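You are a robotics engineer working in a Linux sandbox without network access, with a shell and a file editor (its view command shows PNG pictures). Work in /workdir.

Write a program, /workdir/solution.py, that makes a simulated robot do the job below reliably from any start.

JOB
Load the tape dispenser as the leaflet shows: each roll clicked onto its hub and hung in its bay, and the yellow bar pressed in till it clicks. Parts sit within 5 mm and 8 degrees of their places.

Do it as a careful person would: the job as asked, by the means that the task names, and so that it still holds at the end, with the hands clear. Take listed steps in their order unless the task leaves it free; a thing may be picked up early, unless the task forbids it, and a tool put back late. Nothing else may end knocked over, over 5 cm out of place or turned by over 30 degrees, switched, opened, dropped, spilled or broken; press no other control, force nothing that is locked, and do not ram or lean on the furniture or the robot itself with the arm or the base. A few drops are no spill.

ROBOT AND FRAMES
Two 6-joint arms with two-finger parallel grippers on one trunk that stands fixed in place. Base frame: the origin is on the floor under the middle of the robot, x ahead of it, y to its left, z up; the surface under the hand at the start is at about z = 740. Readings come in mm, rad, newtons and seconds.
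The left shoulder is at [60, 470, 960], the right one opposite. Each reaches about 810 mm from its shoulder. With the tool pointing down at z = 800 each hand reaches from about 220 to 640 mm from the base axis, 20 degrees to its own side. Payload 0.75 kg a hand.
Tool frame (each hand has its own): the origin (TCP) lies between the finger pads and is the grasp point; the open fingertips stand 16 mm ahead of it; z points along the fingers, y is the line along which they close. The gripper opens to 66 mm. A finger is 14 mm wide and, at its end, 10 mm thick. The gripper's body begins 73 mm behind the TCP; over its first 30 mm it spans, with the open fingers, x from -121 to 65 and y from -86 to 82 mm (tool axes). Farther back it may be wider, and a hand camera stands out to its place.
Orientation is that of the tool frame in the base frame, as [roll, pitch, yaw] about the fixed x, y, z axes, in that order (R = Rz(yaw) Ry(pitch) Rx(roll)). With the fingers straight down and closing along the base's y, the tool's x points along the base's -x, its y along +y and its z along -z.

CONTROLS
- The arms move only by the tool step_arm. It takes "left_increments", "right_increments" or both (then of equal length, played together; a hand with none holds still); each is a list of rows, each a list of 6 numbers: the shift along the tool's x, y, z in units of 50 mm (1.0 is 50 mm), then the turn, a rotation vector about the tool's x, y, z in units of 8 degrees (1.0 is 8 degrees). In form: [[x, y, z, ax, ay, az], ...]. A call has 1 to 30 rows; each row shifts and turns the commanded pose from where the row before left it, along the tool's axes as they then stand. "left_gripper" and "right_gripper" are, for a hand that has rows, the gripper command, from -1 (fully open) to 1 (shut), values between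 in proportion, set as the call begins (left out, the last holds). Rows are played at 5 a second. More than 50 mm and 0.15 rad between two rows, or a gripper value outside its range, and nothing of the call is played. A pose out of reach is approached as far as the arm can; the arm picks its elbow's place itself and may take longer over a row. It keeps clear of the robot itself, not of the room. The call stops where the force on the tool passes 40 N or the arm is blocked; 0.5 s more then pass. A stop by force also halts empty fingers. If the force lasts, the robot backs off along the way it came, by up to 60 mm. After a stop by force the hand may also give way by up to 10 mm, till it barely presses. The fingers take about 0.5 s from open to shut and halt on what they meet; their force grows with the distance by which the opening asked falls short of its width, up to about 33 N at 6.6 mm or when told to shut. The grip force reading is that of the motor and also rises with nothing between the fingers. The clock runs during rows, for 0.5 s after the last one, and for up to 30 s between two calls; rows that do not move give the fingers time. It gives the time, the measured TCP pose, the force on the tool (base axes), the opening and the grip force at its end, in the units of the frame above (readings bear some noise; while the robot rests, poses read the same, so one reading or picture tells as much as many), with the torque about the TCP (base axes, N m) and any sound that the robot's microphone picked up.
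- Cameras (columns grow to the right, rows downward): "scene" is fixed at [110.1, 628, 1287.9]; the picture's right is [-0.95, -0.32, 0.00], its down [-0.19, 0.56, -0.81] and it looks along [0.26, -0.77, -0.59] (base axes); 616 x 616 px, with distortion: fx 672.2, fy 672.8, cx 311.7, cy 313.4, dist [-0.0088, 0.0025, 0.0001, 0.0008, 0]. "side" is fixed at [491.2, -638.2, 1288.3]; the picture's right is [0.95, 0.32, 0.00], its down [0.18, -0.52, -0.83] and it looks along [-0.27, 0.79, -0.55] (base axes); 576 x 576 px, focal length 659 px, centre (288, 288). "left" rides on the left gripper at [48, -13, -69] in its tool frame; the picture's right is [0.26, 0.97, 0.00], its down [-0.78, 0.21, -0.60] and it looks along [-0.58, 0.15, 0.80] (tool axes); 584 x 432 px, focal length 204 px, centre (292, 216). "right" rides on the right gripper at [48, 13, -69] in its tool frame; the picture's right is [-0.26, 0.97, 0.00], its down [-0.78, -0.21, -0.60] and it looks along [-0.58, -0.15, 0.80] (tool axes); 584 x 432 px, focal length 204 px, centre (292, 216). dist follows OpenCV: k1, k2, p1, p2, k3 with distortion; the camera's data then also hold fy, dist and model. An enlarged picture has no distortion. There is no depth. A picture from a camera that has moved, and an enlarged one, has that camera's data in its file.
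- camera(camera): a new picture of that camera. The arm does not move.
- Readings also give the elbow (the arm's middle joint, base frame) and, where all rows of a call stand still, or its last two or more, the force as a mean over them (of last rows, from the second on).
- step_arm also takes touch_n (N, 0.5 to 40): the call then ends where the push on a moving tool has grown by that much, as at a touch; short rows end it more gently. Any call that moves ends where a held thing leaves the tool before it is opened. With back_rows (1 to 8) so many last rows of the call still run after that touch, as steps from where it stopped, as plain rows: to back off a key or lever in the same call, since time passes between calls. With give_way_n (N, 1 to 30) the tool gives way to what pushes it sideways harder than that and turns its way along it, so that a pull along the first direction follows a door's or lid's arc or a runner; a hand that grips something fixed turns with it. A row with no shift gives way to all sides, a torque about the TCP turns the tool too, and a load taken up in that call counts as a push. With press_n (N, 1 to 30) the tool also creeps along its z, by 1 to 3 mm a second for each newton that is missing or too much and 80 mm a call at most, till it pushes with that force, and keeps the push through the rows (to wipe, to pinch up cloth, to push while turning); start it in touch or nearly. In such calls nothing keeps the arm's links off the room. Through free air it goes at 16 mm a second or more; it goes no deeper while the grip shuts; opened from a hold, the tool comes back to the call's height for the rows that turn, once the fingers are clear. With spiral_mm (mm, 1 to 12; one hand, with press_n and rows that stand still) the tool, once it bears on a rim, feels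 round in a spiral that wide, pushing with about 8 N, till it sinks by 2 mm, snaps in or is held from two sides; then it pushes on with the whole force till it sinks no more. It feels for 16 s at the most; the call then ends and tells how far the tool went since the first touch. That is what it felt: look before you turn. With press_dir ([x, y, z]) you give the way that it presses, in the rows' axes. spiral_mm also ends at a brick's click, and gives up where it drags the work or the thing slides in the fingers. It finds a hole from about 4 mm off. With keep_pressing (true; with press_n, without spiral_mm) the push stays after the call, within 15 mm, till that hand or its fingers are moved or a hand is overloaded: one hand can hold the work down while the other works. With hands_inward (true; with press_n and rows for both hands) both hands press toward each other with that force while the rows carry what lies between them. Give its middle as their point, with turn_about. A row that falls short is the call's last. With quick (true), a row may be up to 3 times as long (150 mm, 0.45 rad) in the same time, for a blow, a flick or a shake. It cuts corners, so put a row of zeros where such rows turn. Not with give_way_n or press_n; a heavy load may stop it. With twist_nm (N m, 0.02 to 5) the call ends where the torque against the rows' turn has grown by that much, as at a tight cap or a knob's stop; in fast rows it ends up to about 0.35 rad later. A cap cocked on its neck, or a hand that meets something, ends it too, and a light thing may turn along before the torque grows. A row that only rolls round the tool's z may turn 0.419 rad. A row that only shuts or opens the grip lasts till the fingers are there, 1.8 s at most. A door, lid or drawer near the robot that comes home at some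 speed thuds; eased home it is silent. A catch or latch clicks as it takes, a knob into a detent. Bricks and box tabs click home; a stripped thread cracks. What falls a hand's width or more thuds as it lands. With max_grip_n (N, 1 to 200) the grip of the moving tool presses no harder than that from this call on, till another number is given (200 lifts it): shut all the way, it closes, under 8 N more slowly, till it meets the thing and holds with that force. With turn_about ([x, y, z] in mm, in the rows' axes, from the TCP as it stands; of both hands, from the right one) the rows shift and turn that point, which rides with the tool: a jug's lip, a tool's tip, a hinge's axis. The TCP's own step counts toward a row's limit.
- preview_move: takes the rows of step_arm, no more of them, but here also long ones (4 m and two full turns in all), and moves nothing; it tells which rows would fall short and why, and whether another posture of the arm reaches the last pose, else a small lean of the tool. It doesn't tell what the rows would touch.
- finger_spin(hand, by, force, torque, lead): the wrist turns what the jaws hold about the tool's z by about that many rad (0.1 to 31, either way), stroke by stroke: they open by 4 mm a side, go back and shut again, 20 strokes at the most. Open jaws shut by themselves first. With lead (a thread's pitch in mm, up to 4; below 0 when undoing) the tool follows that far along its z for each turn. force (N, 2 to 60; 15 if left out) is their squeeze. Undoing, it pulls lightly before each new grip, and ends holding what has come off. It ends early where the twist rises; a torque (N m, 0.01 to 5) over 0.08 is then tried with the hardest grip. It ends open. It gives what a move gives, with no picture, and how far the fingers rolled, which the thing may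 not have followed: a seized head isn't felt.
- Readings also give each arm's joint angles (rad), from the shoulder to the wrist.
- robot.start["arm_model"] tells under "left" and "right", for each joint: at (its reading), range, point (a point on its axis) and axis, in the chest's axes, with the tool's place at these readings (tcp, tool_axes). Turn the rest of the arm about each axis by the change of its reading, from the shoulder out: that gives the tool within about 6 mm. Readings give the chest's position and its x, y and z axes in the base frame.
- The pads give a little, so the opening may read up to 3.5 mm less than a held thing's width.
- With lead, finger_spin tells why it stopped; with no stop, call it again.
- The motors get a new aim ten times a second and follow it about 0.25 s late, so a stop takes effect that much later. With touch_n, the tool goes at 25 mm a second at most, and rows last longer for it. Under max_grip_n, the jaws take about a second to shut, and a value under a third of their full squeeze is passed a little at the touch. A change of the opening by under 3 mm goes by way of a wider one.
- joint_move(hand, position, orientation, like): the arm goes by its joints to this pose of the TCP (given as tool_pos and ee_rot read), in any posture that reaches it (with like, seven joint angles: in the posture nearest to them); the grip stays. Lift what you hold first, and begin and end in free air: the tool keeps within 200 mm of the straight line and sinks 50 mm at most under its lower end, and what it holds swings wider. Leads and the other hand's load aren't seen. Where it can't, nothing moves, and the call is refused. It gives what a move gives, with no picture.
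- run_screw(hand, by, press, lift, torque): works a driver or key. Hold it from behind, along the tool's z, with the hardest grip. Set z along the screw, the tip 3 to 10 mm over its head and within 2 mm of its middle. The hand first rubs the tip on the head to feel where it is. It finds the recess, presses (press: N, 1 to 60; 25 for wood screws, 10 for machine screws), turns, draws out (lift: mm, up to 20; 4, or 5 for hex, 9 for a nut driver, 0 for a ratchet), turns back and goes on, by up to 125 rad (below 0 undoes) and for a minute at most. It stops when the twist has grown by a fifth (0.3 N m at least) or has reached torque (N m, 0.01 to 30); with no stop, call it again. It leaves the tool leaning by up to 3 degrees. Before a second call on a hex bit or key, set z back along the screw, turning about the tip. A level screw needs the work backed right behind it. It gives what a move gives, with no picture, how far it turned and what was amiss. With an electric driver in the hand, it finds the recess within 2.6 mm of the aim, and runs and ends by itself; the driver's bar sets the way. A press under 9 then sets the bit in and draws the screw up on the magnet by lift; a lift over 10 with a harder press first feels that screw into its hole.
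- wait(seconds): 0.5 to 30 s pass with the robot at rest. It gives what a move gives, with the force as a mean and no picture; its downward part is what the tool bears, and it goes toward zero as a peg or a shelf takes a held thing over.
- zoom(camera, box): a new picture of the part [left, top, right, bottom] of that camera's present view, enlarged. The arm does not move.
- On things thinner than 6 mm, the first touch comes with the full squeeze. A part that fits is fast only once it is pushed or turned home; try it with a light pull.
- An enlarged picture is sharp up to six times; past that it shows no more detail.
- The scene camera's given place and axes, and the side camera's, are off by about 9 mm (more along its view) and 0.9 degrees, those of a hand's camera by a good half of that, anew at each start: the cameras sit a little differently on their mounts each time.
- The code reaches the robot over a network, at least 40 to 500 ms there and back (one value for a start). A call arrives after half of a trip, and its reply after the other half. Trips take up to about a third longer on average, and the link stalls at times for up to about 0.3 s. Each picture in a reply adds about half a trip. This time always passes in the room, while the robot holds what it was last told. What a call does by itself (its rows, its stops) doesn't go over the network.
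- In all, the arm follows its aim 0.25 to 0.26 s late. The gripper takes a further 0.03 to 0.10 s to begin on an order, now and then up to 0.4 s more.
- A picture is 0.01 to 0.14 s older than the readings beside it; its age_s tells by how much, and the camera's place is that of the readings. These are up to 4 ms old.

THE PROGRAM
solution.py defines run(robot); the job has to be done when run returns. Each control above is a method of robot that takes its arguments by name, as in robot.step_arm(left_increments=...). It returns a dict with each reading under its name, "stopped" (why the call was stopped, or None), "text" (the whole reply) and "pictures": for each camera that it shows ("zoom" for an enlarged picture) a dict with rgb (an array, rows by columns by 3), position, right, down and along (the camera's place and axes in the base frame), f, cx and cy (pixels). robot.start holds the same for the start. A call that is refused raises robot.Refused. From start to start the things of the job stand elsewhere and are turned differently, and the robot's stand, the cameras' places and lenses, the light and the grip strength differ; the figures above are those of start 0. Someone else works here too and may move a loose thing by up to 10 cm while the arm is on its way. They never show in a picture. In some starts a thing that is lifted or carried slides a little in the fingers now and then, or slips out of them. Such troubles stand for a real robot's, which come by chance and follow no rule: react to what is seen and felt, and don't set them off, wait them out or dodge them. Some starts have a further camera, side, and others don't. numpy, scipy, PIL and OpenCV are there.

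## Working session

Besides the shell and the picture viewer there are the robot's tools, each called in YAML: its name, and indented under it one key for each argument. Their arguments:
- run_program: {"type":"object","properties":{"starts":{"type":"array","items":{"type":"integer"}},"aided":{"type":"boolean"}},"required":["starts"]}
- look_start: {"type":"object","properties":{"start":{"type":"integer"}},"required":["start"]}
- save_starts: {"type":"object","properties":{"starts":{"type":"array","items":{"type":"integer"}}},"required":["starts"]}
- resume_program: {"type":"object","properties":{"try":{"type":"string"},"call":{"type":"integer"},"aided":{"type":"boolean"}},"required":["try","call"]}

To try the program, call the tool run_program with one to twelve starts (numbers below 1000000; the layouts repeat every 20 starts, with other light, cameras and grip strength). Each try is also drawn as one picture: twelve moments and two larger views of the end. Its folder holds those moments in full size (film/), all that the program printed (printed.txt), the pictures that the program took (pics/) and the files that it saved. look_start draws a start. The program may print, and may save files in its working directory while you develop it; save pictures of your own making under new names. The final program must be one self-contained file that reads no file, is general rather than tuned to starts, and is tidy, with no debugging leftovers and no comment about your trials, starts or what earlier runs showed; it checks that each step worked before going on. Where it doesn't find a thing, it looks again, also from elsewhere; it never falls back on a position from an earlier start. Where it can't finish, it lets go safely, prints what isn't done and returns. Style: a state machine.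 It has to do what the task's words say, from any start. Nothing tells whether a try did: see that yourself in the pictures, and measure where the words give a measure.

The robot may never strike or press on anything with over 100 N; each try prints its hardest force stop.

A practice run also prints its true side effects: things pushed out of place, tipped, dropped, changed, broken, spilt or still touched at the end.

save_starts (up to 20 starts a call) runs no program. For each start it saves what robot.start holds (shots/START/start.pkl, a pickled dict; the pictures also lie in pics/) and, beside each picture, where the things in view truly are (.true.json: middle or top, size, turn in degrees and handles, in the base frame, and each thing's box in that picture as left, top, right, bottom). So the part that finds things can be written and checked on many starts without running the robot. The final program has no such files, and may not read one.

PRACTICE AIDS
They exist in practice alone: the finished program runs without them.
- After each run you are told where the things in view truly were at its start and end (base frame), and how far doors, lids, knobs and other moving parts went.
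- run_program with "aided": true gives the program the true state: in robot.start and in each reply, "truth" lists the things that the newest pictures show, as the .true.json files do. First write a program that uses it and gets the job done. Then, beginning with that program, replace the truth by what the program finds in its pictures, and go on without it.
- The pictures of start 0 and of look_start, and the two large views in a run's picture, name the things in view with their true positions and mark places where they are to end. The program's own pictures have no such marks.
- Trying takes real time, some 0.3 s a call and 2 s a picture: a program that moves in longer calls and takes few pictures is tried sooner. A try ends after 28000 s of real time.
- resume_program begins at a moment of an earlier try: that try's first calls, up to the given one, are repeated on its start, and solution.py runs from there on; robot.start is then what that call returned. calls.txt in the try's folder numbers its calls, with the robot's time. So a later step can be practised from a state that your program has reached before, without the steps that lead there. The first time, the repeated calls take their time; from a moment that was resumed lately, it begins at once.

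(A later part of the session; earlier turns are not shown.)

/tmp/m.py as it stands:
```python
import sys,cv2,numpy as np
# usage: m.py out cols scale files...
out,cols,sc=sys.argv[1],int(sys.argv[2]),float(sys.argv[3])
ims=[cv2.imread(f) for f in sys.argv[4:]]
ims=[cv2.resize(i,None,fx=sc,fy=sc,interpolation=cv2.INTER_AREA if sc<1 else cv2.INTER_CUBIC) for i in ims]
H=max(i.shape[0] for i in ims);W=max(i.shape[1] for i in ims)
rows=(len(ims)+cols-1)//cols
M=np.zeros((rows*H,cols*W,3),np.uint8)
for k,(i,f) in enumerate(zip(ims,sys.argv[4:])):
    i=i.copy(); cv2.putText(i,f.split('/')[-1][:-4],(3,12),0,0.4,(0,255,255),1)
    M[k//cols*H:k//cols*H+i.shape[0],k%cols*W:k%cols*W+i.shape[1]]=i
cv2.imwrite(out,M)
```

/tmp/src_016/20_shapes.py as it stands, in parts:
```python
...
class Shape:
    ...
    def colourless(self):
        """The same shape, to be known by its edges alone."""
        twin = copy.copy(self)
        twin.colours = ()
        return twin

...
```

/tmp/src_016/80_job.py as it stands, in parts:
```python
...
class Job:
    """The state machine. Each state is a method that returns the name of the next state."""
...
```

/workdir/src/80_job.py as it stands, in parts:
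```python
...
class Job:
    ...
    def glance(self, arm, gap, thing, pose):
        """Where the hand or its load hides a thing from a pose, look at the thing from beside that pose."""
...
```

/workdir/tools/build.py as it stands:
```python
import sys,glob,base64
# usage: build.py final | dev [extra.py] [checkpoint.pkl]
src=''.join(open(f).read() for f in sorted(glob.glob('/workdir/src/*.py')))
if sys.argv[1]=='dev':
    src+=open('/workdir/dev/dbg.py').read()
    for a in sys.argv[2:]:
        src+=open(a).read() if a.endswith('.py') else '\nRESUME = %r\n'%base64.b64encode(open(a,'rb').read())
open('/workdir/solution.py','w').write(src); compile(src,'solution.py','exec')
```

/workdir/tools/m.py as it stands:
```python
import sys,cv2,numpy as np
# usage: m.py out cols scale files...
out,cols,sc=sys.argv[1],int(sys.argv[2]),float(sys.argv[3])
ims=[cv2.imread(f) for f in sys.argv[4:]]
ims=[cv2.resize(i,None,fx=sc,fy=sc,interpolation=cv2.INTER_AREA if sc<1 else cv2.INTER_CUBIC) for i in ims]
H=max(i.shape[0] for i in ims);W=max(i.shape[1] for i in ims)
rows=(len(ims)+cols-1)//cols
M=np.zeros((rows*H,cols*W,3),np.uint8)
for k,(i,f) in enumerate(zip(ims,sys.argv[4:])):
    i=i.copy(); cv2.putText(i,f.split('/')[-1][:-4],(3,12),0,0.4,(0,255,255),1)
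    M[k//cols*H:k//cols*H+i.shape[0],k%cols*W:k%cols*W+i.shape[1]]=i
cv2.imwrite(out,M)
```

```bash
sub('src/70_plans.py',"self.parts, self.clicks = [self.hub, self.roll], 0","self.parts, self.clicks, self.presses = [self.hub, self.roll], 0, 0")
sub('src/70_plans.py',"FLIPS, AROUND = (0.0, math.pi), (-4.0, 4.0)\n","FLIPS, AROUND = (0.0, math.pi), (-4.0, 4.0)\nBAR_SEATS = [move(0, POST_Y, POST_TOP - PEG_LENGTH) @ turn(2, flip) for flip in FLIPS]\n")
sub('dev/dbg.py',"STATES = 'survey review","STATES = 'begin recover give_up survey review")
sub('dev/dbg.py',"""        checkpoint(s); t = time.process_time(); say('STATE', name, loud=LOUD)""","""        if name == 'review': return old(s)
        checkpoint(s); t = time.process_time(); say('STATE', name, loud=LOUD)""")
sub('dev/dbg.py',"say('SETBACK', name, e, loud=True)","say('SETBACK', name, e)")
sub('dev/dbg.py',"f = _best(view, shape, expected, cov, bl); CUR['fit'] = (f, expected, cov, bl); return f",
"""f = _best(view, shape, expected, cov, bl); CUR['fit'] = (f, expected, cov, bl)
    if not f.sure or CUR.get('detect'): say('    fit e%.2f c%.2f sh%.2f' % (getattr(f, 'edge', 0), getattr(f, 'colour', 0), f.share))
    if CUR.get('detect'): paint(view, shape, f.pose, bl, (0, 255, 0) if f.sure else (255, 0, 255))
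    return f""")
sub('dev/dbg.py',"s.world.surprise = -1; ok = old(s, arm, view, thing, *a, **k)","s.world.surprise = -1; CUR['detect'] = 1; ok = old(s, arm, view, thing, *a, **k); CUR['detect'] = 0")
sub('dev/dbg.py',"    if ok: paint(view, thing.shape, inv(s.world.camera(arm)) @ s.world.pose(thing), [], (0, 255, 0))\n","")
sub('dev/dbg.py',"def patch(job): pass\n","""def patch(job): pass
@wrap(Eyes, 'calibrate')
def _(old, s, arm, view):
    s.world.surprise = -1; ok = old(s, arm, view); f = CUR['fit'][0]
    say('  fingers', arm.side[0], ok, 'e%.2f c%.2f su%.0f' % (getattr(f, 'edge', 0), getattr(f, 'colour', 0), s.world.surprise), s.world.state[s.world.at[arm]][24:] * D6); return ok
_optimise = optimise
def optimise(*a, **k):
    r = _optimise(*a, **k); c = r[1] if isinstance(r[1], tuple) else (r[1],)
    say('   plan %.2f %s %s' % (r[0], ''.join(x.side[0] if hasattr(x, 'side') else str(round(x)) for x in c), np.round(r[2], 2).tolist())); return r
""")
sub('dev/fake.py',"    j.eyes.look=lambda arm,things,*a,**k:list(things)\n","""    j.eyes.look=lambda arm,things,*a,**k:[]
    for a in j.arms: j.eyes.view(a,d['pictures'][a.side])
    j.inspected=True
    def push(thing,base,*a,old=j.push):
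        r=old(thing,base,*a); j.world.put(thing,j.world.pose(base)@move(z=FLANGE_HIGH),RESTING); return r
    j.push=push
    def press(arm,force,depth): j.motion.clicks+=1; return True
    j.motion.press=press
""")
sub('dev/fake.py',"heard='snap'","heard=None")
sub('dev/plan_all.py',"            if NOTE:","            if NOTE and st!='review':")
E
(python dev/plan_all.py 0 1 2 3 4 5 6 7 8 9 > /tmp/p1.txt 2>&1 &) ; timeout 570 python dev/plan_all.py 10 11 12 13 14 15 16 17 18 19 > /tmp/p2.txt 2>&1; cat /tmp/p1.txt /tmp/p2.txt
```

```text
The dispenser is loaded.
0 ok pick_b 0.65 l3|pick_r 1.00 l0|set_ro 1.00 l|press_ 1.00 l0|lift_r 0.92 l0|hand_o 1.02 0|hang_r 0.82 0|pick_r 1.00 r0|set_ro 1.00 r|press_ 1.00 r3|lift_r 0.93 r0|hand_o 1.02 0|hang_r 0.83 0 46 236
The dispenser is loaded.
1 ok pick_b 0.53 l0|pick_r 0.99 l0|set_ro 1.00 l|press_ 1.00 l3|lift_r 0.50 l0|hand_o 1.02 3|hand_o 0.71 0|hang_r 0.99 0|pick_r 0.78 l0|set_ro 0.94 l|press_ 0.86 l3|lift_r 0.73 r0|hand_o 1.01 3|hang_r 0.96 0 47 260
The dispenser is loaded.
2 ok pick_b 0.74 l0|pick_r 1.00 l0|set_ro 1.00 l|press_ 1.00 l0|lift_r 0.50 l0|hand_o 1.02 0|hang_r 0.40 0|pick_r 1.00 r0|set_ro 1.00 r|press_ 1.00 r3|lift_r 1.04 r0|hand_o 1.02 3|hang_r 0.94 0 50 241
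The dispenser is loaded.
3 ok pick_b 0.90 l0|pick_r 0.99 l0|set_ro 1.00 l|press_ 1.00 l0|lift_r 1.00 l0|hand_o 1.02 3|hang_r 0.90 0|pick_r 1.00 r0|set_ro 1.00 r|press_ 1.00 r3|lift_r 1.08 r0|hand_o 1.01 3|hang_r 0.99 0 41 238
The dispenser is loaded.
4 ok pick_b 0.74 l0|pick_r 1.00 l0|set_ro 1.00 l|press_ 1.00 l0|lift_r 0.49 l0|hand_o 1.02 0|hand_o 0.70 0|hang_r 0.98 0|pick_r 0.89 r0|set_ro 0.98 r|press_ 0.92 r3|lift_r 0.97 r0|hand_o 1.02 3|hang_r 0.95 0 51 260
The dispenser is loaded.
5 ok pick_b 0.31 l3|pick_r 0.99 l0|set_ro 0.99 l|press_ 1.00 l3|lift_r 0.46 l0|hand_o 1.02 0|hand_o 0.70 0|hang_r 0.91 0|pick_r 0.86 r0|set_ro 0.99 r|press_ 0.91 r3|lift_r 0.90 r0|hand_o 1.02 3|hang_r 0.81 0 43 258
The dispenser is loaded.
6 ok pick_b 0.04 r0|pick_r 0.87 l0|set_ro 0.98 l|press_ 0.93 l3|lift_r 0.87 l0|hand_o 1.02 0|hang_r 0.78 0|pick_r 0.99 r0|set_ro 0.98 r|press_ 0.99 r3|lift_r 0.45 r0|hand_o 1.01 0|hand_o 0.70 3|hang_r 0.88 0 48 257
The dispenser is loaded.
7 ok pick_b 0.64 l0|pick_r 1.00 l0|set_ro 1.00 l|press_ 1.00 l3|lift_r 0.49 l0|hand_o 1.02 0|hand_o 0.69 0|hang_r 0.99 0|pick_r 0.89 r0|set_ro 0.98 r|press_ 0.92 r3|lift_r 0.97 r0|hand_o 1.01 3|hang_r 0.94 0 52 262
The dispenser is loaded.
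8 ok pick_b 0.61 l3|pick_r 0.99 l0|set_ro 1.00 l|press_ 1.00 l3|lift_r 0.79 l0|hand_o 1.01 3|hang_r 0.69 0|pick_r 0.99 r3|set_ro 0.99 r|press_ 1.00 r3|lift_r 0.94 r0|hand_o 1.02 3|hang_r 0.84 0 36 241
The dispenser is loaded.
9 ok pick_b 0.60 l0|pick_r 1.00 l0|set_ro 1.00 l|press_ 1.00 l0|lift_r 0.77 l0|hand_o 1.01 0|hang_r 0.67 0|pick_r 1.00 r0|set_ro 1.00 r|press_ 1.00 r3|lift_r 0.97 r0|hand_o 1.02 3|hang_r 0.87 0 45 239
The dispenser is loaded.
10 ok pick_b 0.65 l0|pick_r 1.00 l0|set_ro 1.00 l|press_ 1.00 l0|lift_r 0.49 l0|hand_o 1.02 3|hand_o 0.72 0|hang_r 0.99 0|pick_r 0.88 r0|set_ro 0.98 r|press_ 0.91 r3|lift_r 0.97 r0|hand_o 1.02 3|hang_r 0.96 0 54 260
The dispenser is loaded.
11 ok pick_b 0.54 l0|pick_r 1.00 l0|set_ro 1.00 l|press_ 1.00 l3|lift_r 0.49 l0|hand_o 1.02 0|hand_o 0.68 0|hang_r 0.98 0|pick_r 0.99 r0|set_ro 0.99 r|press_ 1.00 r3|lift_r 1.06 r0|hand_o 1.01 3|hang_r 0.97 0 55 259
The dispenser is loaded.
12 ok pick_b 0.68 l0|pick_r 1.00 l0|set_ro 1.00 l|press_ 1.00 l0|lift_r 1.01 l0|hand_o 1.02 0|hang_r 0.91 0|pick_r 1.00 r0|set_ro 1.00 r|press_ 1.00 r3|lift_r 1.08 r0|hand_o 1.02 0|hang_r 0.99 0 48 238
The dispenser is loaded.
13 ok pick_b 0.39 l0|pick_r 1.00 l0|set_ro 1.00 l|press_ 1.00 l3|lift_r 0.48 l0|hand_o 1.02 0|hand_o 0.69 0|hang_r 0.95 0|pick_r 0.96 r3|set_ro 0.96 r|press_ 0.96 r3|lift_r 0.97 r0|hand_o 1.02 3|hang_r 0.88 0 41 256
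The dispenser is loaded.
14 ok pick_b 0.27 l3|pick_r 1.00 l0|set_ro 1.00 l|press_ 1.00 l3|lift_r 0.88 l0|hand_o 1.02 3|hang_r 0.78 0|pick_r 0.99 r3|set_ro 0.99 r|press_ 1.00 r3|lift_r 0.87 r0|hand_o 1.02 0|hang_r 0.77 0 43 239
The dispenser is loaded.
15 ok pick_b 0.44 l0|pick_r 0.98 l0|set_ro 0.99 l|press_ 1.00 l3|lift_r 0.50 l0|hand_o 1.02 3|hand_o 0.70 0|hang_r 0.99 0|pick_r 0.80 l0|set_ro 0.99 l|press_ 0.86 l3|lift_r 0.72 r0|hand_o 1.01 3|hang_r 0.95 0 38 260
The dispenser is loaded.
16 ok pick_b 0.92 l0|pick_r 1.00 l0|set_ro 1.00 l|press_ 1.00 l0|lift_r 0.51 l0|hand_o 1.02 0|hang_r 0.41 0|pick_r 1.00 r0|set_ro 1.00 r|press_ 1.00 r3|lift_r 1.07 r0|hand_o 1.02 3|hang_r 0.97 0 54 240
The dispenser is loaded.
17 ok pick_b 0.76 l0|pick_r 1.00 l0|set_ro 1.00 l|press_ 1.00 l3|lift_r 0.49 l0|hand_o 1.02 0|hand_o 0.69 0|hang_r 0.99 0|pick_r 0.88 r3|set_ro 0.98 r|press_ 0.91 r3|lift_r 0.97 r0|hand_o 1.02 3|hang_r 0.96 0 49 257
The dispenser is loaded.
18 ok pick_b 0.72 l3|pick_r 0.99 l0|set_ro 1.00 l|press_ 1.00 l3|lift_r 0.93 l0|hand_o 1.02 0|hang_r 0.83 0|pick_r 0.96 r0|set_ro 0.96 r|press_ 0.96 r3|lift_r 1.02 r0|hand_o 1.01 0|hang_r 0.98 0 40 239
The dispenser is loaded.
19 ok pick_b 0.68 r0|pick_r 1.00 l0|set_ro 1.00 l|press_ 1.00 l3|lift_r 1.01 l0|hand_o 1.02 0|hang_r 0.91 0|pick_r 1.00 r0|set_ro 1.00 r|press_ 1.00 r0|lift_r 0.63 r0|hand_o 1.02 3|hang_r 0.53 0 41 239
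```

```bash
cd /workdir
python tools/build.py dev
```

```text
(no output)
```

run_program:
  starts: [1,2,3,6]
  aided: true

```text
start 1: the program ran to its end; ended at 286 s after 146 calls; force stops 0; side effects: tape narrow hub is still touched; picture: runs/017_start1/film.png
truly, at the start (base frame, mm): tape dispenser middle [484.0, 166.0, 785.0], turned -95.0 degrees; narrow hub middle [565.0, 300.0, 793.0], turned -90.0 degrees; wide hub middle [565.0, 20.0, 799.0], turned -90.0 degrees; double-sided tape roll middle [430.0, 311.0, 752.0], turned -92.0 degrees; kraft tape roll middle [437.0, 15.0, 758.0], turned -86.0 degrees; tape rest bar middle [602.0, 160.0, 753.0], turned -90.0 degrees; kraft snack box lid lip middle [395.0, -172.0, 744.0], turned to 12.0 degrees (shut 90.0, open 0.0); kraft snack box left lid corner flap middle [304.0, -172.0, 743.0], turned to -0.0 degrees (shut 90.0, open 0.0); strawberry drink middle [412.0, 429.0, 782.0], turned -20.0 degrees; kraft snack box left lid tongue middle [303.0, -208.0, 744.0], turned to -0.0 degrees (shut 36.0, open 0.0); mango drink middle [482.0, 429.0, 782.0], turned -20.0 degrees; kraft snack box right lid corner flap middle [486.0, -172.0, 743.0], turned to -0.0 degrees (shut 90.0, open 0.0); kraft snack box left lid skirt middle [306.0, -245.0, 743.0], turned to 12.0 degrees (shut 90.0, open 0.0); kraft snack box lid middle [395.0, -245.0, 740.0], turned to -0.0 degrees (shut 90.0, open 0.0); kraft snack box right lid tongue middle [487.0, -208.0, 744.0], turned to -0.0 degrees (shut 36.0, open 0.0); mango drink middle [412.0, 497.0, 782.0], turned -90.0 degrees
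truly, at the end (base frame, mm): tape dispenser middle [484.0, 166.0, 785.0], turned -95.0 degrees; narrow hub middle [335.0, 399.0, 1052.0], turned -70.0 degrees; wide hub middle [565.0, 20.0, 799.0], turned -90.0 degrees; double-sided tape roll middle [335.0, 399.0, 1054.0], turned 7.0 degrees; kraft tape roll middle [437.0, 15.0, 758.0], turned -86.0 degrees; tape rest bar middle [420.0, 172.0, 807.0], turned 85.0 degrees; kraft snack box lid lip middle [395.0, -172.0, 744.0], turned to 12.0 degrees (shut 90.0, open 0.0); kraft snack box right lid corner flap middle [486.0, -172.0, 743.0], turned to -0.0 degrees (shut 90.0, open 0.0); strawberry drink middle [412.0, 429.0, 782.0], turned -20.0 degrees; mango drink middle [412.0, 497.0, 782.0], turned -90.0 degrees; kraft snack box left lid corner flap middle [304.0, -172.0, 743.0], turned to -0.0 degrees (shut 90.0, open 0.0); kraft snack box right lid tongue middle [487.0, -208.0, 744.0], turned to -0.0 degrees (shut 36.0, open 0.0); mango drink middle [482.0, 429.0, 782.0], turned -20.0 degrees; strawberry drink middle [482.0, 497.0, 782.0], turned -55.0 degrees; strawberry drink middle [412.0, 565.0, 782.0], turned -90.0 degrees; kraft snack box left lid tongue middle [303.0, -208.0, 744.0], turned to -0.0 degrees (shut 36.0, open 0.0)
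truly, parts that move: kraft snack box lid lip turns from 90 (shut) to 0 (open) degrees: 12 at the start, 12 to 12 on the way, 12 at the end; kraft snack box left lid corner flap turns from 90 (shut) to 0 (open) degrees: -0 at the start, -0 to -0 on the way, -0 at the end; kraft snack box left lid tongue turns from 36 (shut) to 0 (open) degrees: -0 at the start, -0 to -0 on the way, -0 at the end; kraft snack box right lid corner flap turns from 90 (shut) to 0 (open) degrees: -0 at the start, -0 to -0 on the way, -0 at the end; kraft snack box left lid skirt turns from 90 (shut) to 0 (open) degrees: 12 at the start, 12 to 12 on the way, 12 at the end; kraft snack box lid turns from 90 (shut) to 0 (open) degrees: -0 at the start, -0 to -0 on the way, -0 at the end; kraft snack box right lid tongue turns from 36 (shut) to 0 (open) degrees: -0 at the start, -0 to -0 on the way, -0 at the end; kraft snack box right lid skirt turns from 90 (shut) to 0 (open) degrees: 12 at the start, 12 to 12 on the way, 12 at the end
Setback: the white reel is not where it was.
146 Traceback (most recent call last):
  File "solution.py", line 1728, in run
    patch(job); job.run()
                ~~~~~~~^^
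  File "solution.py", line 1178, in run
    self.state = getattr(self, self.state)()
                 ~~~~~~~~~~~~~~~~~~~~~~~~~^^
  File "solution.py", line 1635, in <lambda>
    setattr(cls, name, lambda self, *a, **k: f(old, self, *a, **k))
                                             ~^^^^^^^^^^^^^^^^^^^^
  File "solution.py", line 1707, in _
    try: return old(s)
                ~~~^^^
  File "solution.py", line 1327, in survey
    riders = self.fitted() if thing is self.dispenser else []
             ~~~~~~~~~~~^^
  File "solution.py", line 1214, in fitted
    return [self.bar] * (self.bar_height() < math.inf) + [bay.reel for bay in self.bays if self.is_hung(bay)]
           ~~~~~~~~~~~^~~~~~~~~~~~~~~~~~~~~~~~~~~~~~~~
TypeError: can't multiply sequence by non-int of type 'numpy.bool'

start 2: the program ran to its end; ended at 544 s after 331 calls; force stops 0; side effects: none; picture: runs/017_start2/film.png
truly, at the start (base frame, mm): tape dispenser middle [377.0, 64.0, 785.0], turned -87.0 degrees; narrow hub middle [465.0, 200.0, 793.0], turned -90.0 degrees; wide hub middle [465.0, -80.0, 799.0], turned -90.0 degrees; double-sided tape roll middle [351.0, 226.0, 752.0], turned -81.0 degrees; kraft tape roll middle [336.0, -87.0, 758.0], turned -173.0 degrees; tape rest bar middle [500.0, 71.0, 753.0], turned -86.0 degrees; kraft snack box lid lip middle [295.0, -272.0, 744.0], turned to 12.0 degrees (shut 90.0, open 0.0); kraft snack box right lid corner flap middle [386.0, -272.0, 743.0], turned to -0.0 degrees (shut 90.0, open 0.0); strawberry drink middle [312.0, 329.0, 782.0], turned -20.0 degrees; mango drink middle [382.0, 329.0, 782.0], turned -20.0 degrees; kraft snack box right lid tongue middle [387.0, -308.0, 744.0], turned to -0.0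 degrees (shut 36.0, open 0.0); kraft snack box left lid corner flap middle [204.0, -272.0, 743.0], turned to -0.0 degrees (shut 90.0, open 0.0); kraft snack box left lid tongue middle [203.0, -308.0, 744.0], turned to -0.0 degrees (shut 36.0, open 0.0); kraft snack box lid middle [295.0, -345.0, 740.0], turned to -0.0 degrees (shut 90.0, open 0.0); kraft snack box right lid skirt middle [384.0, -346.0, 743.0], turned to 12.0 degrees (shut 90.0, open 0.0); kraft snack box left lid skirt middle [206.0, -346.0, 743.0], turned to 12.0 degrees (shut 90.0, open 0.0)
truly, at the end (base frame, mm): tape dispenser middle [377.0, 64.0, 785.0], turned -87.0 degrees; narrow hub middle [393.0, 100.0, 812.0], turned -178.0 degrees; wide hub middle [396.0, 34.0, 812.0], turned 3.0 degrees; double-sided tape roll middle [393.0, 99.0, 812.0], turned -178.0 degrees; kraft tape roll middle [396.0, 36.0, 812.0], turned 3.0 degrees; tape rest bar middle [313.0, 61.0, 807.0], turned -88.0 degrees; mango drink middle [312.0, 397.0, 782.0], turned -90.0 degrees; strawberry drink middle [382.0, 397.0, 782.0], turned -55.0 degrees; strawberry drink middle [312.0, 465.0, 782.0], turned -90.0 degrees; mango drink middle [382.0, 465.0, 782.0], turned -55.0 degrees; strawberry drink middle [312.0, 329.0, 782.0], turned -20.0 degrees; mango drink middle [382.0, 329.0, 782.0], turned -20.0 degrees; mango drink middle [452.0, 397.0, 782.0], turned 15.0 degrees; strawberry drink middle [452.0, 465.0, 782.0], turned 15.0 degrees; leaflet middle [625.0, 79.0, 873.0], turned -90.0 degrees; kraft snack box right lid corner flap middle [386.0, -272.0, 743.0], turned to -0.0 degrees (shut 90.0, open 0.0)
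truly, parts that move: kraft snack box lid lip turns from 90 (shut) to 0 (open) degrees: 12 at the start, 12 to 12 on the way, 12 at the end; kraft snack box right lid corner flap turns from 90 (shut) to 0 (open) degrees: -0 at the start, -0 to -0 on the way, -0 at the end; kraft snack box right lid tongue turns from 36 (shut) to 0 (open) degrees: -0 at the start, -0 to -0 on the way, -0 at the end; kraft snack box left lid corner flap turns from 90 (shut) to 0 (open) degrees: -0 at the start, -0 to -0 on the way, -0 at the end; kraft snack box left lid tongue turns from 36 (shut) to 0 (open) degrees: -0 at the start, -0 to -0 on the way, -0 at the end; kraft snack box lid turns from 90 (shut) to 0 (open) degrees: -0 at the start, -0 to -0 on the way, -0 at the end; kraft snack box right lid skirt turns from 90 (shut) to 0 (open) degrees: 12 at the start, 12 to 12 on the way, 12 at the end; kraft snack box left lid skirt turns from 90 (shut) to 0 (open) degrees: 12 at the start, 12 to 12 on the way, 12 at the end
331 Traceback (most recent call last):
  File "solution.py", line 1728, in run
    patch(job); job.run()
                ~~~~~~~^^
  File "solution.py", line 1178, in run
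    self.state = getattr(self, self.state)()
                 ~~~~~~~~~~~~~~~~~~~~~~~~~^^
  File "solution.py", line 1635, in <lambda>
    setattr(cls, name, lambda self, *a, **k: f(old, self, *a, **k))
                                             ~^^^^^^^^^^^^^^^^^^^^
  File "solution.py", line 1707, in _
    try: return old(s)
                ~~~^^^
  File "solution.py", line 1327, in survey
    riders = self.fitted() if thing is self.dispenser else []
             ~~~~~~~~~~~^^
  File "solution.py", line 1214, in fitted
    return [self.bar] * (self.bar_height() < math.inf) + [bay.reel for bay in self.bays if self.is_hung(bay)]
           ~~~~~~~~~~~^~~~~~~~~~~~~~~~~~~~~~~~~~~~~~~~
TypeError: can't multiply sequence by non-int of type 'numpy.bool'

start 3: the program ran to its end; ended at 386 s after 235 calls; force stops 0; side effects: none; picture: runs/017_start3/film.png
truly, at the start (base frame, mm): tape dispenser middle [323.0, 69.0, 785.0], turned -178.0 degrees; narrow hub middle [465.0, 200.0, 793.0], turned -90.0 degrees; wide hub middle [465.0, -80.0, 799.0], turned -90.0 degrees; double-sided tape roll middle [334.0, 225.0, 752.0], turned -90.0 degrees; kraft tape roll middle [351.0, -87.0, 758.0], turned -89.0 degrees; tape rest bar middle [455.0, 50.0, 753.0], turned -75.0 degrees; kraft snack box lid lip middle [295.0, -272.0, 744.0], turned to 12.0 degrees (shut 90.0, open 0.0); kraft snack box left lid corner flap middle [204.0, -272.0, 743.0], turned to -0.0 degrees (shut 90.0, open 0.0); kraft snack box right lid corner flap middle [386.0, -272.0, 743.0], turned to -0.0 degrees (shut 90.0, open 0.0); kraft snack box left lid tongue middle [203.0, -308.0, 744.0], turned to -0.0 degrees (shut 36.0, open 0.0); strawberry drink middle [312.0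, 329.0, 782.0], turned -20.0 degrees; kraft snack box right lid tongue middle [387.0, -308.0, 744.0], turned to -0.0 degrees (shut 36.0, open 0.0); mango drink middle [382.0, 329.0, 782.0], turned -20.0 degrees; kraft snack box lid middle [295.0, -345.0, 740.0], turned to -0.0 degrees (shut 90.0, open 0.0); kraft snack box left lid skirt middle [206.0, -346.0, 743.0], turned to 12.0 degrees (shut 90.0, open 0.0); kraft snack box right lid skirt middle [384.0, -346.0, 743.0], turned to 12.0 degrees (shut 90.0, open 0.0)
truly, at the end (base frame, mm): tape dispenser middle [323.0, 69.0, 785.0], turned -178.0 degrees; narrow hub middle [361.0, 52.0, 812.0], turned 93.0 degrees; wide hub middle [465.0, -80.0, 799.0], turned -90.0 degrees; double-sided tape roll middle [359.0, 52.0, 812.0], turned 93.0 degrees; kraft tape roll middle [378.0, -153.0, 758.0], turned -85.0 degrees; tape rest bar middle [320.0, 133.0, 807.0], turned 2.0 degrees; mango drink middle [312.0, 397.0, 782.0], turned -90.0 degrees; strawberry drink middle [382.0, 397.0, 782.0], turned -55.0 degrees; strawberry drink middle [312.0, 465.0, 782.0], turned -90.0 degrees; strawberry drink middle [312.0, 329.0, 782.0], turned -20.0 degrees; mango drink middle [382.0, 465.0, 782.0], turned -55.0 degrees; mango drink middle [382.0, 329.0, 782.0], turned -20.0 degrees; mango drink middle [452.0, 397.0, 782.0], turned 15.0 degrees; strawberry drink middle [452.0, 465.0, 782.0], turned 15.0 degrees; leaflet middle [621.0, 60.0, 873.0], turned -90.0 degrees; kraft snack box lid lip middle [295.0, -272.0, 744.0], turned to 12.0 degrees (shut 90.0, open 0.0)
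truly, parts that move: kraft snack box lid lip turns from 90 (shut) to 0 (open) degrees: 12 at the start, 12 to 12 on the way, 12 at the end; kraft snack box left lid corner flap turns from 90 (shut) to 0 (open) degrees: -0 at the start, -0 to -0 on the way, -0 at the end; kraft snack box right lid corner flap turns from 90 (shut) to 0 (open) degrees: -0 at the start, -0 to -0 on the way, -0 at the end; kraft snack box left lid tongue turns from 36 (shut) to 0 (open) degrees: -0 at the start, -0 to -0 on the way, -0 at the end; kraft snack box right lid tongue turns from 36 (shut) to 0 (open) degrees: -0 at the start, -0 to -0 on the way, -0 at the end; kraft snack box lid turns from 90 (shut) to 0 (open) degrees: -0 at the start, -0 to -0 on the way, -0 at the end; kraft snack box left lid skirt turns from 90 (shut) to 0 (open) degrees: 12 at the start, 12 to 12 on the way, 12 at the end; kraft snack box right lid skirt turns from 90 (shut) to 0 (open) degrees: 12 at the start, 12 to 12 on the way, 12 at the end
Setback: the left arm was stopped: stopped in row 5 (left hand): the held thing left the tool; the commanded pose is now the measured one.
Setback: the kraft roll slipped from the right hand.
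Setback: the left arm was stopped: stopped in row 3 (right hand): the held thing left the tool; the commanded pose is now the measured one.
235 Traceback (most recent call last):
  File "solution.py", line 1728, in run
    patch(job); job.run()
                ~~~~~~~^^
  File "solution.py", line 1178, in run
    self.state = getattr(self, self.state)()
                 ~~~~~~~~~~~~~~~~~~~~~~~~~^^
  File "solution.py", line 1635, in <lambda>
    setattr(cls, name, lambda self, *a, **k: f(old, self, *a, **k))
                                             ~^^^^^^^^^^^^^^^^^^^^
  File "solution.py", line 1707, in _
    try: return old(s)
                ~~~^^^
  File "solution.py", line 1327, in survey
    riders = self.fitted() if thing is self.dispenser else []
             ~~~~~~~~~~~^^
  File "solution.py", line 1214, in fitted
    return [self.bar] * (self.bar_height() < math.inf) + [bay.reel for bay in self.bays if self.is_hung(bay)]
           ~~~~~~~~~~~^~~~~~~~~~~~~~~~~~~~~~~~~~~~~~~~
TypeError: can't multiply sequence by non-int of type 'numpy.bool'

start 6: the program ran to its end; ended at 134 s after 70 calls; force stops 0; side effects: none; picture: runs/017_start6/film.png
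truly, at the start (base frame, mm): tape dispenser middle [485.0, -39.0, 785.0], turned -91.0 degrees; narrow hub middle [565.0, 100.0, 793.0], turned -90.0 degrees; wide hub middle [565.0, -180.0, 799.0], turned -90.0 degrees; double-sided tape roll middle [434.0, 120.0, 752.0], turned -76.0 degrees; kraft tape roll middle [394.0, -211.0, 758.0], turned 80.0 degrees; tape rest bar middle [598.0, -45.0, 753.0], turned -91.0 degrees; kraft snack box lid lip middle [395.0, -372.0, 744.0], turned to 12.0 degrees (shut 90.0, open 0.0); kraft snack box left lid corner flap middle [304.0, -372.0, 743.0], turned to -0.0 degrees (shut 90.0, open 0.0); kraft snack box left lid tongue middle [303.0, -408.0, 744.0], turned to -0.0 degrees (shut 36.0, open 0.0); kraft snack box lid middle [395.0, -445.0, 740.0], turned to -0.0 degrees (shut 90.0, open 0.0); kraft snack box left lid skirt middle [306.0, -446.0, 743.0], turned to 12.0 degrees (shut 90.0, open 0.0); kraft snack box right lid corner flap middle [486.0, -372.0, 743.0], turned to -0.0 degrees (shut 90.0, open 0.0); kraft snack box right lid tongue middle [487.0, -408.0, 744.0], turned to -0.0 degrees (shut 36.0, open 0.0); strawberry drink middle [412.0, 229.0, 782.0], turned -20.0 degrees; kraft snack box right lid skirt middle [484.0, -446.0, 743.0], turned to 12.0 degrees (shut 90.0, open 0.0); mango drink middle [482.0, 229.0, 782.0], turned -20.0 degrees
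truly, at the end (base frame, mm): tape dispenser middle [485.0, -39.0, 785.0], turned -91.0 degrees; narrow hub middle [565.0, 100.0, 793.0], turned -90.0 degrees; wide hub middle [565.0, -180.0, 799.0], turned -90.0 degrees; double-sided tape roll middle [434.0, 120.0, 752.0], turned -76.0 degrees; kraft tape roll middle [394.0, -211.0, 758.0], turned 80.0 degrees; tape rest bar middle [598.0, -45.0, 753.0], turned -91.0 degrees; strawberry drink middle [412.0, 365.0, 782.0], turned -90.0 degrees; mango drink middle [412.0, 297.0, 782.0], turned -90.0 degrees; mango drink middle [482.0, 365.0, 782.0], turned -55.0 degrees; kraft snack box left lid tongue middle [303.0, -408.0, 744.0], turned to -0.0 degrees (shut 36.0, open 0.0); kraft snack box left lid corner flap middle [304.0, -372.0, 743.0], turned to -0.0 degrees (shut 90.0, open 0.0); kraft snack box left lid skirt middle [306.0, -446.0, 743.0], turned to 12.0 degrees (shut 90.0, open 0.0); kraft snack box lid lip middle [395.0, -372.0, 744.0], turned to 12.0 degrees (shut 90.0, open 0.0); kraft snack box lid middle [395.0, -445.0, 740.0], turned to -0.0 degrees (shut 90.0, open 0.0); strawberry drink middle [482.0, 297.0, 782.0], turned -55.0 degrees; strawberry drink middle [412.0, 229.0, 782.0], turned -20.0 degrees
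truly, parts that move: kraft snack box lid lip turns from 90 (shut) to 0 (open) degrees: 12 at the start, 12 to 12 on the way, 12 at the end; kraft snack box left lid corner flap turns from 90 (shut) to 0 (open) degrees: -0 at the start, -0 to -0 on the way, -0 at the end; kraft snack box left lid tongue turns from 36 (shut) to 0 (open) degrees: -0 at the start, -0 to -0 on the way, -0 at the end; kraft snack box lid turns from 90 (shut) to 0 (open) degrees: -0 at the start, -0 to -0 on the way, -0 at the end; kraft snack box left lid skirt turns from 90 (shut) to 0 (open) degrees: 12 at the start, 12 to 12 on the way, 12 at the end; kraft snack box right lid corner flap turns from 90 (shut) to 0 (open) degrees: -0 at the start, -0 to -0 on the way, -0 at the end; kraft snack box right lid tongue turns from 36 (shut) to 0 (open) degrees: -0 at the start, -0 to -0 on the way, -0 at the end; kraft snack box right lid skirt turns from 90 (shut) to 0 (open) degrees: 12 at the start, 12 to 12 on the way, 12 at the end
Not done: the bar is not pressed in; the white roll is not hung; the kraft roll is not hung.
```

```bash
cd /workdir && cat > tools/s.sh <<'E'
#!/bin/bash
# compact view of a run's log
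for r in "$@"; do echo "== $r"; grep -E 'STATE|SETBACK| !|False|  fit |detect|fingers' runs/$r/log.txt | grep -v "None \['heard: snap'\]" | sed -E 's/ sd \[.*//; s/ +/ /g' | awk '/STATE/{printf "%s%s:%s ", (p?"":""), $1,$3; p=1; next} {if(p)print ""; p=0; print}' | cut -c1-220; echo; done
E
chmod +x tools/s.sh; tools/s.sh 017_start1 017_start2 017_start3 017_start6
```

```text
== 017_start1
0:begin 
0 fingers l True e0.86 c0.61 su7 [-1.5 0.1 11.3 -0.3 0.1 -0.2]
0 fingers r True e0.83 c0.59 su9 [ 1.3 2.3 -12.5 0.3 -0.1 0.3]
0:survey 
6 fit e0.79 c0.78 sh1.00
6 detect r dispenser True su2 [475.8 170.8 740. 0. -0. -94.7]
7 fit e0.66 c0.88 sh0.70
7 detect r narrow hub True su0 [554.9 304.3 765. -0. 0. -0. ]
7 detect r white roll False su-1 
7 detect r wide hub False su-1 
8 fit e0.79 c0.46 sh1.00
8 detect r kraft roll True su2 [429.6 17.2 740. 0. 0. 0. ]
8 detect r bar False su-1 
8:survey 
16 fit e0.83 c0.61 sh1.00
16 detect l white roll True su3 [427.1 313.5 740. 0.1 0. 0.1]
17 fit e0.73 c0.82 sh1.00
17 detect l wide hub True su0 [562. 23.5 765. 0. -0. 0. ]
18 fit e0.78 c0.39 sh0.88
18 detect l bar True su7 [598.2 163.9 740. -0. -0.1 90.1]
18:pick_bar 33:set_bar 57:pick_roll 72:set_roll 92:press_roll 110:lift_reel 125:hand_over 
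133 fit e0.58 c0.50 sh1.00
133 fit e0.52 c0.50 sh1.00
137 fit e0.44 c0.50 sh0.91
137 fit e0.41 c0.50 sh0.94
137 track r white reel False e0.41 c0.50 sh0.94 su-1 [-6.1 7.3 -9.3 -5. 0.2 -0.1]
137 SETBACK hand_over the white reel is not where it was
137:recover 141:survey 

== 017_start2
0:begin 
0 fingers l True e0.83 c0.67 su3 [ 0.9 1.2 5.8 0. 0. -0.5]
0 fingers r True e0.85 c0.58 su2 [ 1.4 5.1 1.5 -0.2 0.1 -0. ]
0:survey 
5 detect r dispenser False su-1 
6 fit e0.69 c0.87 sh1.00
6 detect r narrow hub True su2 [445.2 207.4 765. 0. -0. -0. ]
6 detect r white roll False su-1 
7 fit e0.74 c0.87 sh1.00
7 detect r wide hub True su0 [458.8 -72.2 765. 0. 0. -0. ]
8 fit e0.82 c0.24 sh0.71
9 fit e0.82 c0.23 sh0.71
9 detect r kraft roll False su-1 
10 fit e0.85 c0.37 sh1.00
10 detect r bar True su8 [484.9 79.7 740. -0.1 -0.1 96.8]
10:survey 
16 fit e0.75 c0.83 sh0.71
16 detect l dispenser True su5 [379.6 69.6 740. -0. 0. -87. ]
18 fit e0.85 c0.56 sh1.00
18 detect l white roll True su1 [342.3 228.2 740. 0. 0. 0.1]
19 detect l kraft roll False su-1 
20:survey 
29 fit e0.82 c0.33 sh1.00
29 detect r kraft roll True su1 [334.2 -85.3 740. -0. -0. -0. ]
29:pick_bar 46:set_bar 72:pick_roll 87:set_roll 
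102 fit e0.60 c0.61 sh0.21
102 fit e0.59 c0.61 sh0.21
108:press_roll 124:lift_reel 139:hand_over 159:hang_reel 197:pick_roll 212:set_roll 234:press_roll 252:lift_reel 267:hand_over 288:hang_reel 326:finish 326:survey 

== 017_start3
0:begin 
0 fingers l True e0.84 c0.77 su1 [ 3.6 0.9 0. -0. 0.1 0.2]
0 fingers r True e0.87 c0.66 su4 [ 2.5 -2.6 -3.8 -0.2 -0.2 -0.4]
0:survey 
5 detect r dispenser False su-1 
6 fit e0.68 c0.89 sh1.00
6 detect r narrow hub True su1 [447.1 204.8 765. 0. -0. -0.1]
6 detect r white roll False su-1 
7 fit e0.74 c0.94 sh1.00
7 detect r wide hub True su0 [459.8 -74.8 765. 0. 0. 0. ]
8 fit e0.84 c0.28 sh0.94
8 detect r kraft roll True su3 [345.9 -87.5 740. 0.1 -0. -0. ]
9 fit e0.85 c0.44 sh1.00
9 detect r bar True su6 [442.9 52.9 740. -0.1 -0. 108.1]
9:survey 
15 fit e0.78 c0.75 sh0.62
15 detect l dispenser True su3 [ 324.5 71.3 740. 0. 0. -179.3]
17 fit e0.84 c0.52 sh1.00
17 detect l white roll True su1 [328.1 226.6 740. 0. 0. 0.1]
20:pick_bar 
34 ! step_arm stopped in row 5 (left hand): the held thing left the tool; the commanded pose is now the measured one ['stopped in row 5 (left hand): the held thing left the tool; the commanded pose is now the measured on
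34 SETBACK pick_bar the left arm was stopped: stopped in row 5 (left hand): the held thing left the tool; the commanded pose is now the measured one
34:recover 36:survey 
47 fit e0.82 c0.30 sh1.00
47 detect r bar True su5 [453.5 49.5 740. -0. -0.1 104.7]
47:pick_bar 64:set_bar 87:pick_roll 102:set_roll 
117 fit e0.60 c0.64 sh0.23
123:press_roll 141:lift_reel 156:hand_over 176:hang_reel 212:pick_roll 227:set_roll 
229 SETBACK set_roll the kraft roll slipped from the right hand
229:recover 
230 ! step_arm stopped in row 3 (right hand): the held thing left the tool; the commanded pose is now the measured one ['stopped in row 3 (right hand): the held thing left the tool; the commanded pose is now the measured
230 SETBACK recover the left arm was stopped: stopped in row 3 (right hand): the held thing left the tool; the commanded pose is now the measured one
230:recover 232:survey 

== 017_start6
0:begin 
0 fingers l True e0.85 c0.66 su5 [-1.4 5.7 -6.9 0.3 -0.1 0.2]
0 fit e0.83 c-0.01 sh1.00
0 fingers r False e0.83 c-0.01 su-1 [0. 0. 0. 0. 0. 0.]
0:survey 
5 fit e0.85 c-0.01 sh1.00
5 fingers r False e0.85 c-0.01 su-1 [0. 0. 0. 0. 0. 0.]
5 detect r dispenser False su-1 
5 detect r narrow hub False su-1 
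5 detect r white roll False su-1 
5 detect r wide hub False su-1 
5 detect r kraft roll False su-1 
6 fit e0.31 c0.10 sh0.86
7 fit e0.30 c0.11 sh0.86
7 detect r bar False su-1 
7:survey 
13 fit e0.80 c0.79 sh0.82
13 detect l dispenser True su2 [480. -43.2 740. 0. -0. -92.2]
14 fit e0.76 c0.95 sh1.00
14 detect l narrow hub True su1 [562.9 93.9 765. -0. 0. -0. ]
15 fit e0.85 c0.61 sh1.00
15 detect l white roll True su2 [432.1 116.8 740. 0. -0. 0. ]
15 detect l wide hub False su-1 
16 fit e0.72 c0.39 sh0.63
16 detect l kraft roll True su12 [ 384.2 -213.4 740.2 -0.7 0.8 -0. ]
17 fit e0.45 c0.15 sh0.65
17 detect l bar False su-1 
17:survey 
22 fit e0.83 c-0.00 sh1.00
22 fingers r False e0.83 c-0.00 su-1 [0. 0. 0. 0. 0. 0.]
23 fit e0.73 c-0.01 sh0.91
23 fit e0.73 c-0.01 sh0.91
23 track r dispenser False e0.73 c-0.01 sh0.91 su-1 [-15.8 4.4 8. 0.2 0.5 2.3]
24 fit e0.79 c0.00 sh0.56
24 fit e0.78 c0.00 sh0.58
24 track r white roll False e0.78 c0.00 sh0.58 su-1 [-2.1 13.7 8.2 0.8 -0.2 0.3]
24 detect r wide hub False su-1 
25 fit e0.85 c0.00 sh1.00
25 fit e0.85 c0.00 sh1.00
25 track r kraft roll False e0.85 c0.00 sh1.00 su-1 [12.3 10. 6.1 1.1 -1.2 0.4]
25 detect r bar False su-1 
25:survey 
33 detect l wide hub False su-1 
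33 detect l bar False su-1 
33:survey 
38 fit e0.88 c-0.00 sh1.00
38 fingers r False e0.88 c-0.00 su-1 [0. 0. 0. 0. 0. 0.]
39 fit e0.64 c0.01 sh0.79
39 fit e0.40 c0.10 sh0.81
39 track r narrow hub False e0.40 c0.10 sh0.81 su-1 [ 2.1 19.7 7.2 -4.2 2.1 1.1]
39 detect r wide hub False su-1 
39 detect r bar False su-1 
39:survey 
47 fit e0.69 c0.72 sh0.89
47 detect l wide hub True su1 [ 554.9 -187. 765. -0. -0.1 0. ]
48 fit e0.83 c0.46 sh1.00
48 detect l bar True su12 [589.3 -52.3 740. -0.1 -0.1 88.3]
48:survey 
53 fit e0.87 c-0.01 sh1.00
53 fingers r False e0.87 c-0.01 su-1 [0. 0. 0. 0. 0. 0.]
54 fit e0.71 c0.00 sh0.91
54 fit e0.71 c0.00 sh0.91
54 track r dispenser False e0.71 c0.00 sh0.91 su-1 [-18.5 7.4 7.7 -0.3 0.4 2.4]
55 fit e0.82 c0.00 sh1.00
55 fit e0.56 c0.00 sh1.00
55 track r white roll False e0.56 c0.00 sh1.00 su-1 [ 5.4 20.9 4.2 21.6 -13. -0.1]
56 fit e0.66 c0.08 sh1.00
56 fit e0.66 c0.08 sh1.00
56 track r wide hub False e0.66 c0.08 sh1.00 su-1 [13.8 20.9 8.7 0.7 -0.5 1.6]
57 fit e0.78 c0.00 sh1.00
57 fit e0.78 c0.00 sh1.00
57 track r kraft roll False e0.78 c0.00 sh1.00 su-1 [16.8 13.1 5.6 1.2 -1. 1.1]
58 fit e0.83 c0.00 sh1.00
58 fit e0.85 c0.00 sh1.00
58 track r bar False e0.85 c0.00 sh1.00 su-1 [ 19.1 -9.3 12.3 -12.5 4.2 -0.5]
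58:survey 68:survey 68:give_up 
```

```bash
cd /workdir && ls runs/017_start6/pics | head -12; ls runs/017_start2/pics | head; python tools/m.py /tmp/a.png 3 0.8 runs/017_start1/ov/{133,137}.jpg runs/017_start6/pics/*005*.png runs/017_start6/pics/*012*.png runs/017_start2/pics/*005*.png runs/017_start2/ov/008.jpg runs/017_start3/pics/*005*.png runs/017_start2/ov/102.jpg runs/017_start3/ov/047.jpg; sed -n '/^20 STATE/,/^47 STATE/p' runs/017_start3/log.txt | grep -v ' is [dwnk]' | cut -c1-150 | head -40;  sed -n '/^212 STATE/,/^232 STATE/p' runs/017_start3/log.txt | grep -v ' is [dwnb]' | cut -c1-150 | tail -22
```

```text
000_left.json
000_left.png
000_right.json
000_right.png
000_scene.json
000_scene.png
000_side.json
000_side.png
006_right.json
006_right.png
007_zoom.json
007_zoom.png
000_left.json
000_left.png
000_right.json
000_right.png
000_scene.json
000_scene.png
000_side.json
000_side.png
006_right.json
006_right.png
20 STATE pick_bar
20    plan 0.90 l3 [18.66, 0.12, 0.08, -0.0]
21    grip l 36.0 -> 35.9
23    travel l 2 calls [-0.76, 0.82, 1.03, -0.1, 1.25, 0.61] miss [-1.4  3.  -1.5  4.  -0.1 -9.9] tool [450.5  65.8 839.2]
24   track l bar True e0.85 c0.41 sh1.00 su5 [-3.5 -0.3  1.1 -0.1 -0.8 -0.1] sd [0.1 0.2 0.3 0.6 0.2 0. ]
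25     step l [  0.5  -1.4 -13.8] miss [-0.7  1.5 -2.2  0.4  0.4  0. ] F [-6.6  8.   1.7] 35.9
26     step l [  1.2  -2.9 -11.6] miss [ 0.1 -0.6  0.4  0.1  0.1  0.1] F [-8.5  7.9  0.4] 35.9
27     step l [  0.3  -0.8 -14.2] miss [ 0.9 -0.5  0.9 -0.2 -0.1  0.1] F [ 0.3 -0.1  3. ] 35.9
28   track l bar True e0.86 c0.51 sh1.00 su2 [ 0.6  0.1 -0.2  0.3 -0.1 -0. ] sd [0.1 0.2 0.1 0.4 0.1 0. ]
29     step l [ -0.5   0.5 -13.6] miss [ 0.8 -0.7  0.  -0.2 -0.2  0. ] F [ 1.8 -2.4  2.6] 35.9
30     step l [ -1.3   1.1 -13.6] miss [-2.1  1.4 -3.2  0.2  0.4 -0.2] F [-3.5  2.9  2.3] 35.9
31     step l [ 2.1 -1.4  3.2] miss [ 0.   0.5  0.   0.2 -0.  -0.4] F [-6.2  6.9 -0.2] 35.9
32    grip l 0 -> 16.8
33     step l [ 0.   0.  17.1] miss [-1.2  1.1 -7.8  0.3  0.3 -0.2] F [ 2.3 -2.4 -3.6] 16.8
34     step l [ 1.2 -1.1 24.9] miss [-0.7  1.  -3.6  0.4  0.3 -0.2] F [ 5.1 -4.1  0.2] 0.2
34   cpu 15 
34   is bar left [456.6  48.  783.5] [  4.6  -0.6 105.7] truth ([453.0, 51.0, 753.0], -76.0, 0)
34 STATE recover
35    grip l 13.2 -> 13.2
36    grip r 66.3 -> 66.3
36   cpu 0 
36 STATE survey
38    travel l 2 calls [-0.24, -0.23, 1.76, -0.0, 1.62, -0.24] miss [  1.6 -19.1  -3.3  -0.1   1.2   1.5] tool [ 340.1  394.1 1087.2]
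40    travel r 2 calls [1.04, 0.55, 0.85, -0.01, 1.6, 1.0] miss [ 3.5  3.8 -2.9 -0.3  2.  -5.9] tool [ 337.9  -20.  1037.4]
42   track r dispenser True e0.79 c0.76 sh0.97 su5 [-2.9 -3.6 -1.3  0.1  0.1  0.1] sd [0.  0.1 0.1 0.1 0.  0. ]
43   track r narrow hub True e0.69 c0.92 sh0.90 su3 [-0.9 -1.3  0.2 -0.3  0.1 -0. ] sd [0.2 0.2 0.3 0.1 0.1 1. ]
44   track r white roll True e0.83 c0.63 sh0.97 su2 [ 0.4  0.2 -1.2  0.  -0.1 -0.1] sd [0.  0.1 0.2 0.1 0.1 0.5]
45   track r wide hub True e0.75 c0.88 sh1.00 su2 [-0.6 -0.3  1.1  0.1  0.1 -0. ] sd [0.2 0.1 0.2 0.1 0.1 1.1]
46   track r kraft roll True e0.81 c0.45 sh1.00 su2 [ 0.3 -0.5 -0.9 -0.1 -0.   0. ] sd [0.1 0.1 0.2 0.1 0.1 0.6]
47     fit e0.82 c0.30 sh1.00
47   detect r bar True su5 [453.5  49.5 740.   -0.   -0.1 104.7]
47   cpu 10 
47   is bar None [453.5  49.5 753. ] [ -0.1  -0.  104.7] truth ([453.0, 51.0, 753.0], -76.0, 0)
47 STATE pick_bar
221     step r [ -0.1  -0.6 -13.2] miss [ 0.6 -0.5 -0.2 -0.3  0.   0. ] F [0.7 0.8 2.9] 30.4
222     step r [ -0.7  -0.1 -13. ] miss [ 0.5 -0.   0.8 -0.1  0.1 -0.1] F [1.1 0.9 2.3] 30.4
223    grip r 0 -> 12.9
224     step r [ 0.  -0.  17.9] miss [ 0.8  0.9 -0.1  0.2 -0.1 -0. ] F [ 1.1  0.1 -5.5] 12.9
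225     step r [-0.8 -0.9 18. ] miss [ 0.5  0.9  0.3  0.4 -0.2  0. ] F [-0.1  1.5 -4.4] 12.9
226     step r [-0.5 -0.9 17.5] miss [-0.1  0.3 -0.5 -0.2  0.2  0.1] F [ 0.8  0.1 -4. ] 12.9
227     step r [ 0.1 -0.3 18.4] miss [ 0.6  1.   1.5  0.1 -0.1 -0. ] F [ 2.6  1.3 -4.1] 12.9
227   cpu 7 
227   is kraft roll right [355.1 -86.4 832.5] [  0.2   0.2 -60.1] truth ([355.0, -83.0, 831.0], -94.0, 0)
227 STATE set_roll
228   track r kraft roll True e0.82 c0.50 sh0.72 su2 [ 0.3  3.6 -1.  -0.1 -0.  -0.1] sd [0.1 0.  0.1 0.1 0.1 0.4]
228    plan 1.00 r [-0.92]
229 SETBACK set_roll the kraft roll slipped from the right hand
229   cpu 2 
229   is kraft roll right [ 338.4 -105.   882.7] [  0.4   0.1 -60.2] truth ([377.0, -152.0, 760.0], -87.0, 2)
229 STATE recover
230   cpu 0 
230 STATE recover
231    grip l 23.6 -> 23.9
232    grip r 13.2 -> 12.9
232   cpu 0 
232 STATE survey[ WARN:0@0.032] global loadsave.cpp:275 findDecoder imread_('runs/017_start6/pics/*005*.png'): can't open/read file: check file path/integrity
[ WARN:0@0.032] global loadsave.cpp:275 findDecoder imread_('runs/017_start6/pics/*012*.png'): can't open/read file: check file path/integrity
[ WARN:0@0.032] global loadsave.cpp:275 findDecoder imread_('runs/017_start2/pics/*005*.png'): can't open/read file: check file path/integrity
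[ WARN:0@0.035] global loadsave.cpp:275 findDecoder imread_('runs/017_start3/pics/*005*.png'): can't open/read file: check file path/integrity
Traceback (most recent call last):
  File "/workdir/tools/m.py", line 5, in <module>
    ims=[cv2.resize(i,None,fx=sc,fy=sc,interpolation=cv2.INTER_AREA if sc<1 else cv2.INTER_CUBIC) for i in ims]
         ~~~~~~~~~~^^^^^^^^^^^^^^^^^^^^^^^^^^^^^^^^^^^^^^^^^^^^^^^^^^^^^^^^^^^^^^^^^^^^^^^^^^^^^^
cv2.error: OpenCV(4.12.0) /io/opencv/modules/imgproc/src/resize.cpp:4208: error: (-215:Assertion failed) !ssize.empty() in function 'resize'
```

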